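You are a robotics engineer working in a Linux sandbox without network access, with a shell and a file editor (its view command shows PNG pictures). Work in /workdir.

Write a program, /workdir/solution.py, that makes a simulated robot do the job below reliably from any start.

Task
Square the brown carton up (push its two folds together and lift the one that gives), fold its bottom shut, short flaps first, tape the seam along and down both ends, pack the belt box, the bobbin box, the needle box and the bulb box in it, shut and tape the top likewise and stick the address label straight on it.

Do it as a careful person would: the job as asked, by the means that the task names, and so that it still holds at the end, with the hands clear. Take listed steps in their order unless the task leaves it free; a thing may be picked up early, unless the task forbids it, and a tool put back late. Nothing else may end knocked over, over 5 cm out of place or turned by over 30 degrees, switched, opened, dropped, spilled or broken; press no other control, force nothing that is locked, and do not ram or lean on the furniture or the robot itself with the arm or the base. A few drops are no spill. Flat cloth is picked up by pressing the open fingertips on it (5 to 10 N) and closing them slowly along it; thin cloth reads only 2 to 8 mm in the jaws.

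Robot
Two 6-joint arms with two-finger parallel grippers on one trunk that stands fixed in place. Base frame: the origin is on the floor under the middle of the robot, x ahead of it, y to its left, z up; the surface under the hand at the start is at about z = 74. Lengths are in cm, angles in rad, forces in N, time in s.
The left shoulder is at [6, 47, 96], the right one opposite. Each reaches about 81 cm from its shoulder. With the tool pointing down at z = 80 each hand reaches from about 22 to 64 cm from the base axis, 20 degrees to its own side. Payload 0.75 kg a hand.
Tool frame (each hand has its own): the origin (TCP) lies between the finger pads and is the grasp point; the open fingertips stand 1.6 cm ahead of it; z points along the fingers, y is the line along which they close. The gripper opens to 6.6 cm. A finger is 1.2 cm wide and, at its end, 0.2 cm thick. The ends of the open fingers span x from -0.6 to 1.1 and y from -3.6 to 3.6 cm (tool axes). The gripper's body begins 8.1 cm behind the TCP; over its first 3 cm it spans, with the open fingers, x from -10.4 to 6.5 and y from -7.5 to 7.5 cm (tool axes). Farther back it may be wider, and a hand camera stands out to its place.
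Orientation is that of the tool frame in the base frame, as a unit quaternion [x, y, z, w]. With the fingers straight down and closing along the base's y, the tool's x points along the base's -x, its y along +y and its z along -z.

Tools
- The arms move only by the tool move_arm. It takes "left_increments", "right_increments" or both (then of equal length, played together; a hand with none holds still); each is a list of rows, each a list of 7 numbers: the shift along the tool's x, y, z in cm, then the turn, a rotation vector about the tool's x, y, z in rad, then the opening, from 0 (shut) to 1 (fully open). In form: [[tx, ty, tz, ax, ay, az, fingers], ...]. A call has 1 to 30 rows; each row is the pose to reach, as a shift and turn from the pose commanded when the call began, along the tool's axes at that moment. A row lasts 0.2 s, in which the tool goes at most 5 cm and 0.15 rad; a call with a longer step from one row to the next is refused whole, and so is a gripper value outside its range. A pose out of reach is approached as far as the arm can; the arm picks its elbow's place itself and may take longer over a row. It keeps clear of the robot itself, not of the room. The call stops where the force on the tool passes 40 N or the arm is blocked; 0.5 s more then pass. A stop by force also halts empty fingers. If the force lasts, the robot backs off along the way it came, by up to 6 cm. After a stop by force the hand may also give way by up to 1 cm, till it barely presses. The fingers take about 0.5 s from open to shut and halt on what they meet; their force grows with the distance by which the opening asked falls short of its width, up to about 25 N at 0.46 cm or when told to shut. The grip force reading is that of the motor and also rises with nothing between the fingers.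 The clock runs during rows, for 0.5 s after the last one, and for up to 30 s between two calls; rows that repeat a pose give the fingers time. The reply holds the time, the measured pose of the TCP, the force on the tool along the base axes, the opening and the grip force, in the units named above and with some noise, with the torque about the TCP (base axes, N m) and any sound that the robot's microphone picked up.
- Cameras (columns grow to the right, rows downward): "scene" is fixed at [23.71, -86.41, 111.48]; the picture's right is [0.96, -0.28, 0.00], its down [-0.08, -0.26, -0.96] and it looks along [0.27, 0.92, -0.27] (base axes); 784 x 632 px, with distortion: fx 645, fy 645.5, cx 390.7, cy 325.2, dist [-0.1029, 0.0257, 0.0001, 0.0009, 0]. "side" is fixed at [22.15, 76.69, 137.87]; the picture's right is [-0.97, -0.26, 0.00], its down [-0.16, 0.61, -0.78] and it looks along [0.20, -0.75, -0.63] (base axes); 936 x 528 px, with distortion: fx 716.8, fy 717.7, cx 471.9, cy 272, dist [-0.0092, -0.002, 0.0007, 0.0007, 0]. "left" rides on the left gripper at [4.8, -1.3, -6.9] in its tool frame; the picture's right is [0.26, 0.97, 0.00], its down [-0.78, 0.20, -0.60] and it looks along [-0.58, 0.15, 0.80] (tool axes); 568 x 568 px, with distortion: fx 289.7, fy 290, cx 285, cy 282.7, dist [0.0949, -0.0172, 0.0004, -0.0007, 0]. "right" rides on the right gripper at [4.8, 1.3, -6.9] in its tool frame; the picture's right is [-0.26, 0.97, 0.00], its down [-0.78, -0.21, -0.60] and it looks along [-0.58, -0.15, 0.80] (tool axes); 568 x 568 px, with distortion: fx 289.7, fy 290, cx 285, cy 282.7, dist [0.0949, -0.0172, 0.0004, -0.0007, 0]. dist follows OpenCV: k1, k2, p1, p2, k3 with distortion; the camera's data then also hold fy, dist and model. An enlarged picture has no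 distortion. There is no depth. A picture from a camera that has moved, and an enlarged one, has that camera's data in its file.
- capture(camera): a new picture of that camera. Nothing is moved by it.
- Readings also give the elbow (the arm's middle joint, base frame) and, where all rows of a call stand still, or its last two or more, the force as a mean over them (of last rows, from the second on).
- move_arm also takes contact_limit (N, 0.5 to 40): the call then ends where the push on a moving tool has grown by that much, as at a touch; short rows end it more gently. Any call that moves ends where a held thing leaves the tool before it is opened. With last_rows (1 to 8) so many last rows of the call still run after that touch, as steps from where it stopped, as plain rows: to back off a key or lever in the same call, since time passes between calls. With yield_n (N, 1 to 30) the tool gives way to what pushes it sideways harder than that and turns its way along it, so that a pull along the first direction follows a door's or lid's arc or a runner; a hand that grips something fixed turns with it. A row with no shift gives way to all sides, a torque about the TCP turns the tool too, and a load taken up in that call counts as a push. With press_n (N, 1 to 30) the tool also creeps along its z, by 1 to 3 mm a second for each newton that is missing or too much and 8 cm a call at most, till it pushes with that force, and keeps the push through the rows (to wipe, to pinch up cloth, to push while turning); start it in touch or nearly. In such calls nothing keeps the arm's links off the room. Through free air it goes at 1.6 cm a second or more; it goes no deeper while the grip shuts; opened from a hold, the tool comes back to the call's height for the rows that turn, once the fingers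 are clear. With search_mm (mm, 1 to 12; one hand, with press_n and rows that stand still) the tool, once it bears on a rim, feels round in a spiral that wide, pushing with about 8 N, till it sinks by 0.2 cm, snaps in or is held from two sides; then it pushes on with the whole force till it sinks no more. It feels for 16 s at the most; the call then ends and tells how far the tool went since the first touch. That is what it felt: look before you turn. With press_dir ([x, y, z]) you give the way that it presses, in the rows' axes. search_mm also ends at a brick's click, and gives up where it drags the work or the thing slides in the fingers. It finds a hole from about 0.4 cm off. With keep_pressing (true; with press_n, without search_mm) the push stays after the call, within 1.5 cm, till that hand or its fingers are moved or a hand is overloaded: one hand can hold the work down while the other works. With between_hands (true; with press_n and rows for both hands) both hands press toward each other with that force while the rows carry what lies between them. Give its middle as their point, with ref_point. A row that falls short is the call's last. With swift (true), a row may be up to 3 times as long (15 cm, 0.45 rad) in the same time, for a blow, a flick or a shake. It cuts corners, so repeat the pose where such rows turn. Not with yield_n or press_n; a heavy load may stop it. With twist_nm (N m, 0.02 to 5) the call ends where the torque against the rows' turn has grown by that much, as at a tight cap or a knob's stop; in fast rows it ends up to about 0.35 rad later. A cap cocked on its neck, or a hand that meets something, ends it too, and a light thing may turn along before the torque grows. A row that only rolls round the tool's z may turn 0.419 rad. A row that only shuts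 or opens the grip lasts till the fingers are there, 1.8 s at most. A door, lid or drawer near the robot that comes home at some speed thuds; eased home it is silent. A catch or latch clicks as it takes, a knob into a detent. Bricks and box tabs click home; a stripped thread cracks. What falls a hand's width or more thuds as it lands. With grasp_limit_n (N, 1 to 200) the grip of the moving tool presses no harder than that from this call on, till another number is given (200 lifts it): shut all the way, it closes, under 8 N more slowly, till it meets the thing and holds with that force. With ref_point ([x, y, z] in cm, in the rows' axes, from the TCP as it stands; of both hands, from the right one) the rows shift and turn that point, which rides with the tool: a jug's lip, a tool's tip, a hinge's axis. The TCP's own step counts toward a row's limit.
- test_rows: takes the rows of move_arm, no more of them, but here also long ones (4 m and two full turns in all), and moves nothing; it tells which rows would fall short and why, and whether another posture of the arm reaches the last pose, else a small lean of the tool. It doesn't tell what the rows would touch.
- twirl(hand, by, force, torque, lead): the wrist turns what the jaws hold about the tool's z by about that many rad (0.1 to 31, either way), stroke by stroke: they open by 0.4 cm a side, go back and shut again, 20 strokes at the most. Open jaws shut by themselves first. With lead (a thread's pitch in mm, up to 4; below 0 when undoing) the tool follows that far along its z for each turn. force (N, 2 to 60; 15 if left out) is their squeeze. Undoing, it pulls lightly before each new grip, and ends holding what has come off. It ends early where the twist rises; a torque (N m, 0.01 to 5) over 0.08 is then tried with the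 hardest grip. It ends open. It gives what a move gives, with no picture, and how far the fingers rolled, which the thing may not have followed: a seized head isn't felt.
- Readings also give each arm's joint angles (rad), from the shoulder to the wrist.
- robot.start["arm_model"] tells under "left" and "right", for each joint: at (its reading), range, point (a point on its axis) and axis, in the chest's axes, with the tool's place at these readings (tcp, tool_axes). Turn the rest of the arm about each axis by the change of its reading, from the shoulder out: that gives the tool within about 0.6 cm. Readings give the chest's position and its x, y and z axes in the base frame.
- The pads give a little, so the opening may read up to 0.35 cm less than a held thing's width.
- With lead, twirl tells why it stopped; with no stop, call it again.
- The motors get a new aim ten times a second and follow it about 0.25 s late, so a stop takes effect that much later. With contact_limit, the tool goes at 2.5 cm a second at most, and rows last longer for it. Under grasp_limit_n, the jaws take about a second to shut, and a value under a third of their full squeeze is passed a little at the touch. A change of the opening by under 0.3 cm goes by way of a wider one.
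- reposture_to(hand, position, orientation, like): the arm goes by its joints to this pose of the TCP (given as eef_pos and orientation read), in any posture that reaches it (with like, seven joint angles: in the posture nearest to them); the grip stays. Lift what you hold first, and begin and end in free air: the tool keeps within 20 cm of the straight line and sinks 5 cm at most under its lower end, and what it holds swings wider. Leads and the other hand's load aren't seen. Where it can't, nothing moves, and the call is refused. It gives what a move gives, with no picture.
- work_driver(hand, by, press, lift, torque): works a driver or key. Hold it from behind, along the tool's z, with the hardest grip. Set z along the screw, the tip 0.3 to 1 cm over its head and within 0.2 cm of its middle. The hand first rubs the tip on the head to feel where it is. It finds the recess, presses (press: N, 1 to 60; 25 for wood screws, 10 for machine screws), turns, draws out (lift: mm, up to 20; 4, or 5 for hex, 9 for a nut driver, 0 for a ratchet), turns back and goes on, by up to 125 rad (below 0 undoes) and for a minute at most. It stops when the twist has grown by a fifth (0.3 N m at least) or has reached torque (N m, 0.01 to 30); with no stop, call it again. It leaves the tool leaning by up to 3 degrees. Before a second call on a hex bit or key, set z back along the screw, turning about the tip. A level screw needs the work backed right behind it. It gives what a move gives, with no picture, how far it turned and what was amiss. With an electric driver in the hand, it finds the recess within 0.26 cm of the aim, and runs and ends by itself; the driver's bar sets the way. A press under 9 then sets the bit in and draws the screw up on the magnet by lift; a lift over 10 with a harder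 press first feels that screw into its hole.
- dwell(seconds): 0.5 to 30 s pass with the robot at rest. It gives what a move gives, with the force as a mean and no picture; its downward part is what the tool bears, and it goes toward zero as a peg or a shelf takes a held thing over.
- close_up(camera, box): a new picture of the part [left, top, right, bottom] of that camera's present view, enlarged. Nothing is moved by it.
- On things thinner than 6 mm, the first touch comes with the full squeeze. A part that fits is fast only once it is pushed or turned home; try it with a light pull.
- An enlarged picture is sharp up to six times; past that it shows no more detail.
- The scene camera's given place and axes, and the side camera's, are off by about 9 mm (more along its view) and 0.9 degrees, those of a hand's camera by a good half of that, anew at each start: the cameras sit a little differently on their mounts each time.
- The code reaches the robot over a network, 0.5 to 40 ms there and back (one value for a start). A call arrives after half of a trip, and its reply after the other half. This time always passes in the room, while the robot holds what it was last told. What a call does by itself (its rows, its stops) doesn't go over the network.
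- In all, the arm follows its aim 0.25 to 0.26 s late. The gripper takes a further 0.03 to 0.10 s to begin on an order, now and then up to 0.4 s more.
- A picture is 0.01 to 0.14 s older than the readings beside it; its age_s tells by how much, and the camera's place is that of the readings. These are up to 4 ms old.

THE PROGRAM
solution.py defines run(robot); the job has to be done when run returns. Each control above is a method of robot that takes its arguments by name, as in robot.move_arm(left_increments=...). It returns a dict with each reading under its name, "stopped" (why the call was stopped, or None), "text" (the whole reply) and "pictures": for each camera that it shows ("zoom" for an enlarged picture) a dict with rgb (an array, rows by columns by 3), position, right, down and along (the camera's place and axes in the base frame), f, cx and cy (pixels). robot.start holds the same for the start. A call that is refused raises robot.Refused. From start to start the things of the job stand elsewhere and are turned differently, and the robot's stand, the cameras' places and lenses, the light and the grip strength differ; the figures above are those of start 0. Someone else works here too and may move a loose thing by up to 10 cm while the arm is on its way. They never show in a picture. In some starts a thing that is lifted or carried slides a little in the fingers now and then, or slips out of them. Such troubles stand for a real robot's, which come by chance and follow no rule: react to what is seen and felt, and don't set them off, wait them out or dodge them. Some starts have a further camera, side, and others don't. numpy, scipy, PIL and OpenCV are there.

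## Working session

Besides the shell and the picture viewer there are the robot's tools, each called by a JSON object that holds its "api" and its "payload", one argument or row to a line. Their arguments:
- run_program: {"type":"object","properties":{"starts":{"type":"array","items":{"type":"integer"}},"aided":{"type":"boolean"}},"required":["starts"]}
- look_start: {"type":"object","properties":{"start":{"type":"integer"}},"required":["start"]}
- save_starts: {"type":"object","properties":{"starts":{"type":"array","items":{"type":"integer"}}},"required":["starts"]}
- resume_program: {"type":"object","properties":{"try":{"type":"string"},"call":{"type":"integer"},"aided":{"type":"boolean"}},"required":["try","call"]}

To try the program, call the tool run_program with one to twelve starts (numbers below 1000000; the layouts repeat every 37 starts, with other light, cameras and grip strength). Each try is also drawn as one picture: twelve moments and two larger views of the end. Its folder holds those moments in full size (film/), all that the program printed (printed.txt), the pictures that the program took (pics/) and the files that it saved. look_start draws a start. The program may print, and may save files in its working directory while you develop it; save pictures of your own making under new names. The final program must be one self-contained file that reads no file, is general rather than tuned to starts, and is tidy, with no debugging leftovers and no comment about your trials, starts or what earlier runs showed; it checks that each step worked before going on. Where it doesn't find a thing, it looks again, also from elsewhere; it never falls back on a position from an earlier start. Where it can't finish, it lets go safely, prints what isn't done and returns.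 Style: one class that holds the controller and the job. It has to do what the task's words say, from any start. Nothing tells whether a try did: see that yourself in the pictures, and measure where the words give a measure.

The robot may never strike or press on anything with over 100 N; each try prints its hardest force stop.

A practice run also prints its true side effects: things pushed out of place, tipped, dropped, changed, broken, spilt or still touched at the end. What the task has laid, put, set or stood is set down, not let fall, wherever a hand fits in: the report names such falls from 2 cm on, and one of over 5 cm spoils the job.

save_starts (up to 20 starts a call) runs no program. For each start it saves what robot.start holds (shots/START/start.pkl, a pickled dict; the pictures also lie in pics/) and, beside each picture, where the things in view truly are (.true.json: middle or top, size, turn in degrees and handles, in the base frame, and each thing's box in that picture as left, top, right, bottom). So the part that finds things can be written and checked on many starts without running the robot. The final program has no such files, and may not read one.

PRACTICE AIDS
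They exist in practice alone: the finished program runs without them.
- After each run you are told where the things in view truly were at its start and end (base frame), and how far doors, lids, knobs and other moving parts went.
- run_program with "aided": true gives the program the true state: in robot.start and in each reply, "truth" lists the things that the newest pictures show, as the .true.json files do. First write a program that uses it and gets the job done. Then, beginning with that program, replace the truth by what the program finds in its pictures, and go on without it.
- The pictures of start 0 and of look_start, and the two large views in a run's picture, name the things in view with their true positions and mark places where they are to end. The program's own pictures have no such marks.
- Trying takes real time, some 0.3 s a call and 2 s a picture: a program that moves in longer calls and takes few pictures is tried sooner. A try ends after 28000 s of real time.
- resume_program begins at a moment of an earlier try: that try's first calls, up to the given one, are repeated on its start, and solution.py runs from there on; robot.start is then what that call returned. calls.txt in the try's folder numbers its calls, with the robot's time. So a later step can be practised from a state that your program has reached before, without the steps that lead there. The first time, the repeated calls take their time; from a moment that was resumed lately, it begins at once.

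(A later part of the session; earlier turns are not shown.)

```bash
cd /workdir; wc -l lib/*.py; cat runs/099_start20/log.txt | cut -c1-220 | tail -150
```

```text
    43 lib/base.py
   447 lib/core.py
    90 lib/ctl.py
   105 lib/dev.py
   165 lib/dj.py
    18 lib/dj_v1.py
  1056 lib/job.py
    30 lib/job0.py
   175 lib/job_v1.py
   266 lib/job_v2.py
   850 lib/job_v3.py
   972 lib/job_v4.py
   993 lib/job_v5.py
   409 lib/see.py
    26 lib/vis.py
  5645 total
square #171 l: tip [ 41.7   8.4 101.5] err [ 0.2  0.1 -0.3] F [12. -9.  3.] g 6.55 r: tip [ 36.3 -17.9 104.7] err [0.1 0.  0.2] F [ 3.  3. -2.] g 6.55
   T square [31.1, -2.6, 86.6]y-120.0t90 rw:91
== 5 square it #173
   work at [ 37.5 -11. ] 147.0 1.3
   standing [37.7 -6.3 59.5 90.9 -2.3  1.6 -0.7  0.5]
   gaps [0.25, 0.25]
carried #182 l: tip [31.9 -0.  95.7] err [0.1 0.  0.1] F [1. 1. 3.] g 0.25 r: tip [ 43.4 -19.2  95.7] err [0.  0.  0.1] F [0. 1. 8.] g 0.25
   T carried [30.9, -13.5, 86.7]y-58.0t90 rw:89
   standing [ 37.6  -9.7 122.1  88.8   0.5   1.7   0.8  -0.5]
   standing [ 37.6  -9.7 122.1  89.    0.7   1.1   1.2  -1.3]
   gaps [0.25, 0.25]
carried #197 l: tip [28.1 -4.7 95.8] err [-0.   0.2  0.2] F [ 10. -14.   5.] g 0.25 r: tip [ 46.9 -17.   95.9] err [-0.   0.1  0.3] F [5. 2. 9.] g 0.25
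   T carried [33.3, -17.3, 86.6]y-33.0t90 rw:90
   standing [ 37.5 -11.  146.8  90.1   0.2  -0.    0.5  -0.1]
== 6 move the carton to shut its bottom #204
   standing [ 37.5 -10.9 146.6  90.5   0.6   0.    0.1  -0.1]
   fold short by 0.21
short 155 #211 l: tip [29.6 -6.3 88. ] err [1.3 0.3 0.8] F [-6. 15.  1.] g 0.0 r: tip [ 45.6 -15.2  87.9] err [-0.9  1.2  0.3] F [-12.  -5.   2.] g 0.0
   T short 155 [33.1, -17.1, 86.6]y-33.0t90 lbf:155 rbf:153 rw:87
short free #214 l: tip [31.9 -7.1 99.9] err [-0.1  0.2 -0.3] F [-2.  4. -7.] g 0.0 r: tip [ 43.1 -14.6 100.2] err [ 0.1 -0.  -0.1] F [ 0.  0. -6.] g 0.0
   T short free [33.1, -17.1, 86.6]y-33.0t90 lbf:101 rbf:102 rw:87
== 7 fold the short bottom flaps #216
   standing [ 37.4 -10.2 148.7  88.9  90.   -1.7  90.   -2.8]
   fold short by 0.57
long 90 #224 l: tip [38.9 -8.  92.6] err [ 0.5 -0.6  2.9] F [-6.  6. 13.] g 0.0 r: tip [ 36.4 -12.4  92.5] err [0.7 0.6 1.8] F [ 4.  1. 18.] g 0.0
   T long 90 [33.6, -16.6, 86.6]y-36.0t90 bbf:91 fbf:91 ftf:3 lbf:95 rbf:95 rw:90
long free #227 l: tip [40.4 -5.2 97.4] err [-0.   0.1 -0.4] F [ 10. -11.  -4.] g 0.0 r: tip [ 34.5 -15.1  97.6] err [ 0.   0.1 -0.2] F [ 8.  5. -1.] g 0.0
   T long free [33.7, -16.5, 86.6]y-36.0t90 bbf:53 fbf:53 ftf:2 lbf:94 rbf:95 rw:89
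   standing [ 38.2 -10.1 143.7  88.6  90.   55.7  90.   53.1]
== 8 fold the long bottom flaps #233
gun grip #241 l: tip [40.3 -5.  97.5] err [-0.1  0.3 -0.3] F [ 4. -5. -2.] g 4.65 r: tip [ 36.  -51.2  74.5] err [-0.1  0.1 -0.1] F [1. 0. 5.] g 2.18
   T gun grip [33.7, -16.5, 86.6]y-36.0t90 bbf:53 fbf:53 lbf:94 rbf:95 rw:89
   gaps [2.18]
gun up #244 g 2.16
   T gun up [33.7, -16.5, 86.6]y-36.0t90 bbf:53 fbf:53 lbf:94 rbf:95 rw:89
== 9 take the tape gun #246
   standing [ 38.1 -10.2 144.8  90.4  90.   54.5  89.9  52.5]
held #256 g 2.16
   T held [33.7, -16.6, 86.6]y-35.0t90 bbf:91 fbf:91 lbf:94 rbf:94 rw:89
   held at 0.51
== 10 hold the bottom shut #258
   gun [ 0.5 -0.  -0.4  0.3  0.5 -0.8] [[117, 138], [14, 17]]
 G approach #265 est [-15.   -0.2  -5. ] true [-15.2  -0.3  -5. ] axis [ 1. -1.] b -20/-20 K [-0.   0.1] 0 g 2.16 cmd [-15.  -0.  -5.]
   T approach [33.7, -16.6, 86.6]y-35.0t90 bbf:91 fbf:91 lbf:94 rbf:95 rw:89
   ! 267 ['heard: rip']
 G stroke   #268 est [-10.4  -0.3   2. ] true [-12.    0.1   1.1] axis [-1.  0.] b -22/-18 K [-0.   0.1] 0 g 2.24 cmd [-9.8 -0.4  1. ]
   T stroke [33.7, -16.6, 86.6]y-35.0t90 bbf:91 fbf:91 lbf:94 rbf:95 rw:89
   gun [ 0.6 -0.   0.   0.9  0.7 -3. ] [[109, 145], [2, 7]]
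 G approach #275 est [-10.7   0.    2.4] true [-11.2  -0.4   2.7] axis [ 1. -2.] b 0/1 K [-0.   0.1] 0 g 2.21 cmd [-10.5   0.    2.4]
   T approach [33.7, -16.6, 86.6]y-35.0t90 bbf:91 fbf:91 lbf:94 rbf:95 rw:89
   ! 277 ['heard: rip, rip, rip']
 G stroke   #278 est [-2.6  0.3  0.9] true [-1.5  1.   1.4] axis [2. 2.] b 6/3 K [-0.   0.1] 0 g 2.18 cmd [-2.4  1.4 -0.8]
   T stroke [33.7, -16.6, 86.6]y-35.0t90 bbf:91 fbf:91 lbf:97 rbf:98 rw:89
   ! 283 ['heard: rip, rip, rip']
 G at 10    #284 est [11.  -0.2  0.9] true [10.6  1.4  1.5] axis [-1.  2.] b 15/16 K [ 0.3 -0.2] -2 g 2.18 cmd [11.6  1.3 -1.4]
   T at 10 [33.4, -16.0, 86.6]y-37.0t90 bbf:91 btf:2 fbf:91 lbf:97 rbf:98 rw:89
 G approach #291 est [13.6 -0.4 -0.5] true [14.8  0.8 -1.4] axis [-1. -1.] b 57/53 K [ 0.3 -0.2] -2 g 2.18 cmd [13.8 -0.4 -0.4]
   T approach [33.4, -16.0, 86.6]y-37.0t90 bbf:91 btf:2 fbf:91 lbf:96 rbf:98 rw:89
 G stroke   #294 est [10.3 -0.2 -4.9] true [12.5  1.7 -6.8] axis [ 6. -3.] b 59/51 K [ 0.3 -0.2] -2 g 2.27 cmd [ 9.2 -0.  -4.9]
   T stroke [33.4, -16.0, 86.6]y-37.0t90 bbf:91 btf:2 fbf:91 lbf:96 rbf:98 rw:89
   again 0 (12.549999999999999, -0.4, 57, -6.5)
 G approach #298 est [13.7 -1.4 -0.4] true [15.7  0.8 -2. ] axis [ 5. -3.] b 57/50 K [ 0.3 -0.2] -2 g 2.24 cmd [13.8 -1.4 -0.4]
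   T approach [33.4, -16.0, 86.6]y-37.0t90 bbf:91 btf:2 fbf:91 lbf:96 rbf:97 rw:89
 G stroke   #301 est [10.4 -1.2 -4.9] true [12.5  1.  -6.7] axis [ 8. -3.] b 59/51 K [ 0.3 -0.2] -2 g 2.24 cmd [ 9.1 -1.  -4.9]
   T stroke [33.4, -16.0, 86.6]y-37.0t90 bbf:91 btf:2 fbf:91 lbf:96 rbf:97 rw:89
   no rips at -1 (12.549999999999999, -0.4, 57, -6.5)
 G approach #307 est [13.9 -2.2 -0.4] true [16.   0.2 -2. ] axis [ 7. -4.] b 57/49 K [ 0.3 -0.2] -2 g 2.24 cmd [13.8 -2.2 -0.4]
   T approach [33.4, -16.0, 86.6]y-37.0t90 bbf:91 btf:2 fbf:91 lbf:96 rbf:97 rw:89
 G stroke   #310 est [10.3 -2.  -4.7] true [12.5  0.2 -6.5] axis [ 9. -4.] b 58/51 K [ 0.3 -0.2] -2 g 2.24 cmd [ 9.1 -1.8 -4.9]
   T stroke [33.4, -16.0, 86.6]y-37.0t90 bbf:91 btf:2 fbf:91 lbf:95 rbf:97 rw:89
   no rips at -1.8 (12.549999999999999, -0.4, 57, -6.5)
 G approach #315 est [13.7  0.7 -0.2] true [15.8  3.1 -1.9] axis [ 7. -4.] b 57/50 K [ 0.3 -0.2] -2 g 2.21 cmd [13.8  0.5 -0.4]
   T approach [33.4, -16.0, 86.6]y-37.0t90 bbf:91 btf:2 fbf:91 lbf:95 rbf:97 rw:89
 G stroke   #318 est [10.4  0.8 -4.7] true [12.6  3.1 -6.4] axis [ 9. -4.] b 58/50 K [ 0.3 -0.2] -2 g 2.24 cmd [ 9.3  0.9 -4.9]
   T stroke [33.4, -16.0, 86.6]y-37.0t90 bbf:91 btf:2 fbf:91 lbf:95 rbf:97 rw:89
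   no rips at 0.9 (12.549999999999999, -0.4, 57, -6.5)
 G approach #323 est [13.8 -1.  -0.3] true [15.8  1.6 -2. ] axis [ 8. -4.] b 57/50 K [ 0.3 -0.2] -2 g 2.21 cmd [13.8 -1.  -0.4]
   T approach [33.4, -16.0, 86.6]y-37.0t90 bbf:91 btf:2 fbf:91 lbf:95 rbf:97 rw:89
 G stroke   #326 est [10.3 -0.7 -5.1] true [12.6  1.9 -7. ] axis [11. -4.] b 59/51 K [ 0.3 -0.2] -2 g 2.24 cmd [ 9.2 -0.6 -4.9]
   T stroke [33.4, -16.0, 86.6]y-37.0t90 bbf:91 btf:2 fbf:91 lbf:95 rbf:96 rw:89
   ! 328 ['heard: snap']
 G cut      #329 est [17.6  0.2 -5.3] true [19.7  3.8 -5.2] axis [5. 5.] b 23/18 K [ 0.3 -0.2] -2 g 2.21 cmd [18.  0. -5.]
   T cut [33.4, -16.0, 86.6]y-37.0t90 bbf:91 btf:2 fbf:91 lbf:95 rbf:96 rw:89
== 11 tape the bottom #331
over its place #336 g 2.21
   T over its place [33.4, -16.0, 86.6]y-37.0t90 bbf:91 btf:2 fbf:91 lbf:95 rbf:96 rw:89
laid #339 g 2.18
   T laid [33.4, -16.0, 86.6]y-37.0t90 bbf:91 btf:2 fbf:91 lbf:95 rbf:96 rw:89
== 12 put the tape gun back #344
   standing [ 38.  -10.2 143.9  90.8  90.   90.8  90.   86.9]
   bare left 0.0 [-1.3  1.3]
Could not check the bottom's tape: a stretch of the seam is bare.
   at 356 ['check_tape:755']
   T trouble [33.4, -16.0, 86.6]y-37.0t90 bbf:91 fbf:91 lbf:95 rbf:96 rw:89
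gun grip #370 l: tip [ 32.7  36.2 103.1] err [-0.3  0.2  0.1] F [ 4. -2.  2.] g 6.58 r: tip [ 35.9 -50.7  74.6] err [-0.  0. -0.] F [0. 0. 5.] g 2.18
   MOVED red tape gun #366..371 by [-0.3  0.6  0. ] tilt 0
   T gun grip [33.4, -16.0, 86.6]y-37.0t90 rbf:96 rw:89
   gaps [2.18]
gun up #373 g 2.18
   T gun up [33.4, -16.0, 86.6]y-37.0t90 fbf:91 rbf:96 rw:89
== 9 take the tape gun #375
   standing [ 38.   -9.6 143.1  90.5  90.   87.8  90.   86.3]
held #386 g 2.18
   T held [33.5, -16.3, 86.6]y-36.0t90 bbf:91 fbf:91 lbf:95 rbf:96
   held at 0.53
== 10 hold the bottom shut #388
   gun [ 0.4 -0.  -0.4  0.2 -0.5 -0.6] [[111, 127], [15, 18]]
 G approach #395 est [-15.   -0.2  -4.9] true [-14.9  -0.2  -4.9] axis [ 2. -0.] b -20/-20 K [-0.3  0.4] 1 g 2.18 cmd [-15.   0.  -5.]
   T approach [33.5, -16.3, 86.6]y-36.0t90 bbf:91 fbf:91 lbf:95 rbf:96
   ! 397 ['heard: rip']
 G stroke   #398 est [-10.6  -0.2   1.9] true [-12.2  -0.    0.9] axis [1. 0.] b -22/-17 K [-0.3  0.4] 1 g 2.3 cmd [-9.8 -0.3  1. ]
   T stroke [33.5, -16.3, 86.6]y-36.0t90 bbf:91 fbf:91 lbf:95 rbf:96
   gun [ 0.5 -0.   0.   0.8 -0.9 -2.7] [[108, 142], [2, 7]]
 G approach #406 est [-10.5  -0.1   2.3] true [-10.1  -0.3   2.5] axis [ 2. -1.] b -0/-1 K [-0.3  0.4] 1 g 2.18 cmd [-10.5  -0.    2.4]
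   T approach [33.5, -16.3, 86.6]y-36.0t90 bbf:91 fbf:91 lbf:95 rbf:96
   ! 408 ['heard: rip, rip, rip']
 G stroke   #409 est [-2.4  0.3  1. ] true [-0.9  0.9  1.4] axis [2. 2.] b 6/2 K [-0.3  0.4] 1 g 2.18 cmd [-2.4  1.4 -0.8]
   T stroke [33.5, -16.3, 86.6]y-36.0t90 bbf:91 fbf:91 lbf:95 rbf:96
   ! 414 ['heard: rip, rip, rip']
 G at 10    #415 est [12.3  0.5 -0.4] true [13.2  0.9 -0.2] axis [1. 2.] b 14/13 K [-0.3  0.2] -0 g 2.18 cmd [11.6  1.3 -1.4]
   T at 10 [33.5, -16.1, 86.6]y-37.0t90 bbf:91 fbf:91 lbf:95 rbf:96 rw:90
 G approach #422 est [13.8 -0.5 -0.4] true [15.1 -0.1 -1. ] axis [ 1. -1.] b 57/54 K [-0.3  0.2] -0 g 2.18 cmd [13.7 -0.4 -0.4]
   T approach [33.5, -16.1, 86.6]y-37.0t90 bbf:91 fbf:91 lbf:95 rbf:96 rw:90
 G stroke   #425 est [10.  -0.2 -5.1] true [12.6  0.8 -7. ] axis [ 8. -3.] b 58/51 K [-0.3  0.2] -0 g 2.3 cmd [ 9.2 -0.1 -4.9]
   T stroke [33.5, -16.1, 86.6]y-37.0t90 bbf:91 fbf:91 lbf:95 rbf:96 rw:90
   again 0 (12.549999999999999, -0.4, 57, -6.5)
 G approach #429 est [13.9 -1.5 -0.4] true [16.4 -0.5 -2.1] axis [ 5. -4.] b 57/49 K [-0.3  0.2] -0 g 2.27 cmd [13.8 -1.4 -0.4]
   T approach [33.5, -16.1, 86.6]y-37.0t90 bbf:91 fbf:91 lbf:94 rbf:95 rw:90
 G stroke   #432 est [10.  -1.2 -5.1] true [12.5 -0.3 -7. ] axis [ 8. -3.] b 59/51 K [-0.3  0.2] -0 g 2.27 cmd [ 9.1 -1.1 -4.9]
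   T stroke [33.5, -16.1, 86.6]y-37.0t90 bbf:91 fbf:90 lbf:94 rbf:95 rw:90
   no rips at -1 (12.549999999999999, -0.4, 57, -6.5)
 G approach #436 est [13.8 -2.2 -0.4] true [16.3 -1.3 -2.2] axis [ 6. -4.] b 57/49 K [-0.3  0.2] -0 g 2.27 cmd [13.8 -2.2 -0.4]
   T approach [33.5, -16.1, 86.6]y-37.0t90 bbf:91 fbf:90 lbf:94 rbf:95 rw:90
   ! 438 ['heard: rip']
 G stroke   #439 est [10.  -1.9 -5.1] true [12.6 -0.8 -6.9] axis [ 9. -3.] b 59/51 K [-0.3  0.2] -0 g 2.27 cmd [ 9.1 -2.  -4.9]
   T stroke [33.5, -16.1, 86.6]y-37.0t90 bbf:91 fbf:90 lbf:94 rbf:95 rw:90
   ! 441 ['heard: snap']
 G cut      #442 est [17.7  0.1 -5.4] true [20.3  1.5 -5.6] axis [4. 1.] b 23/17 K [-0.3  0.2] -0 g 2.24 cmd [18.  0. -5.]
   T cut [33.5, -16.1, 86.6]y-37.0t90 bbf:91 fbf:90 lbf:94 rbf:95 rw:90
== 11 tape the bottom #444
Could not put the tape gun back: a pose is out of the right hand's reach.
   at 444 ['return_gun:730', 'travel:435']
   T trouble [33.5, -16.1, 86.6]y-37.0t90 bbf:90 fbf:90 lbf:94 rbf:94 rw:90
Could not put the tape gun back: a pose is out of the right hand's reach.
   at 450 ['return_gun:730', 'travel:435']
   T trouble [43.8, -22.5, 86.6]y-18.0t90 bbf:90 fbf:90 lbf:94 rbf:94 rw:90
Could not put the tape gun back: a pose is out of the right hand's reach.
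   at 456 ['return_gun:730', 'travel:435']
   T trouble [43.8, -22.5, 86.6]y-18.0t90 bbf:90 fbf:90 lbf:94 rbf:94 rw:90
real 1072s
```

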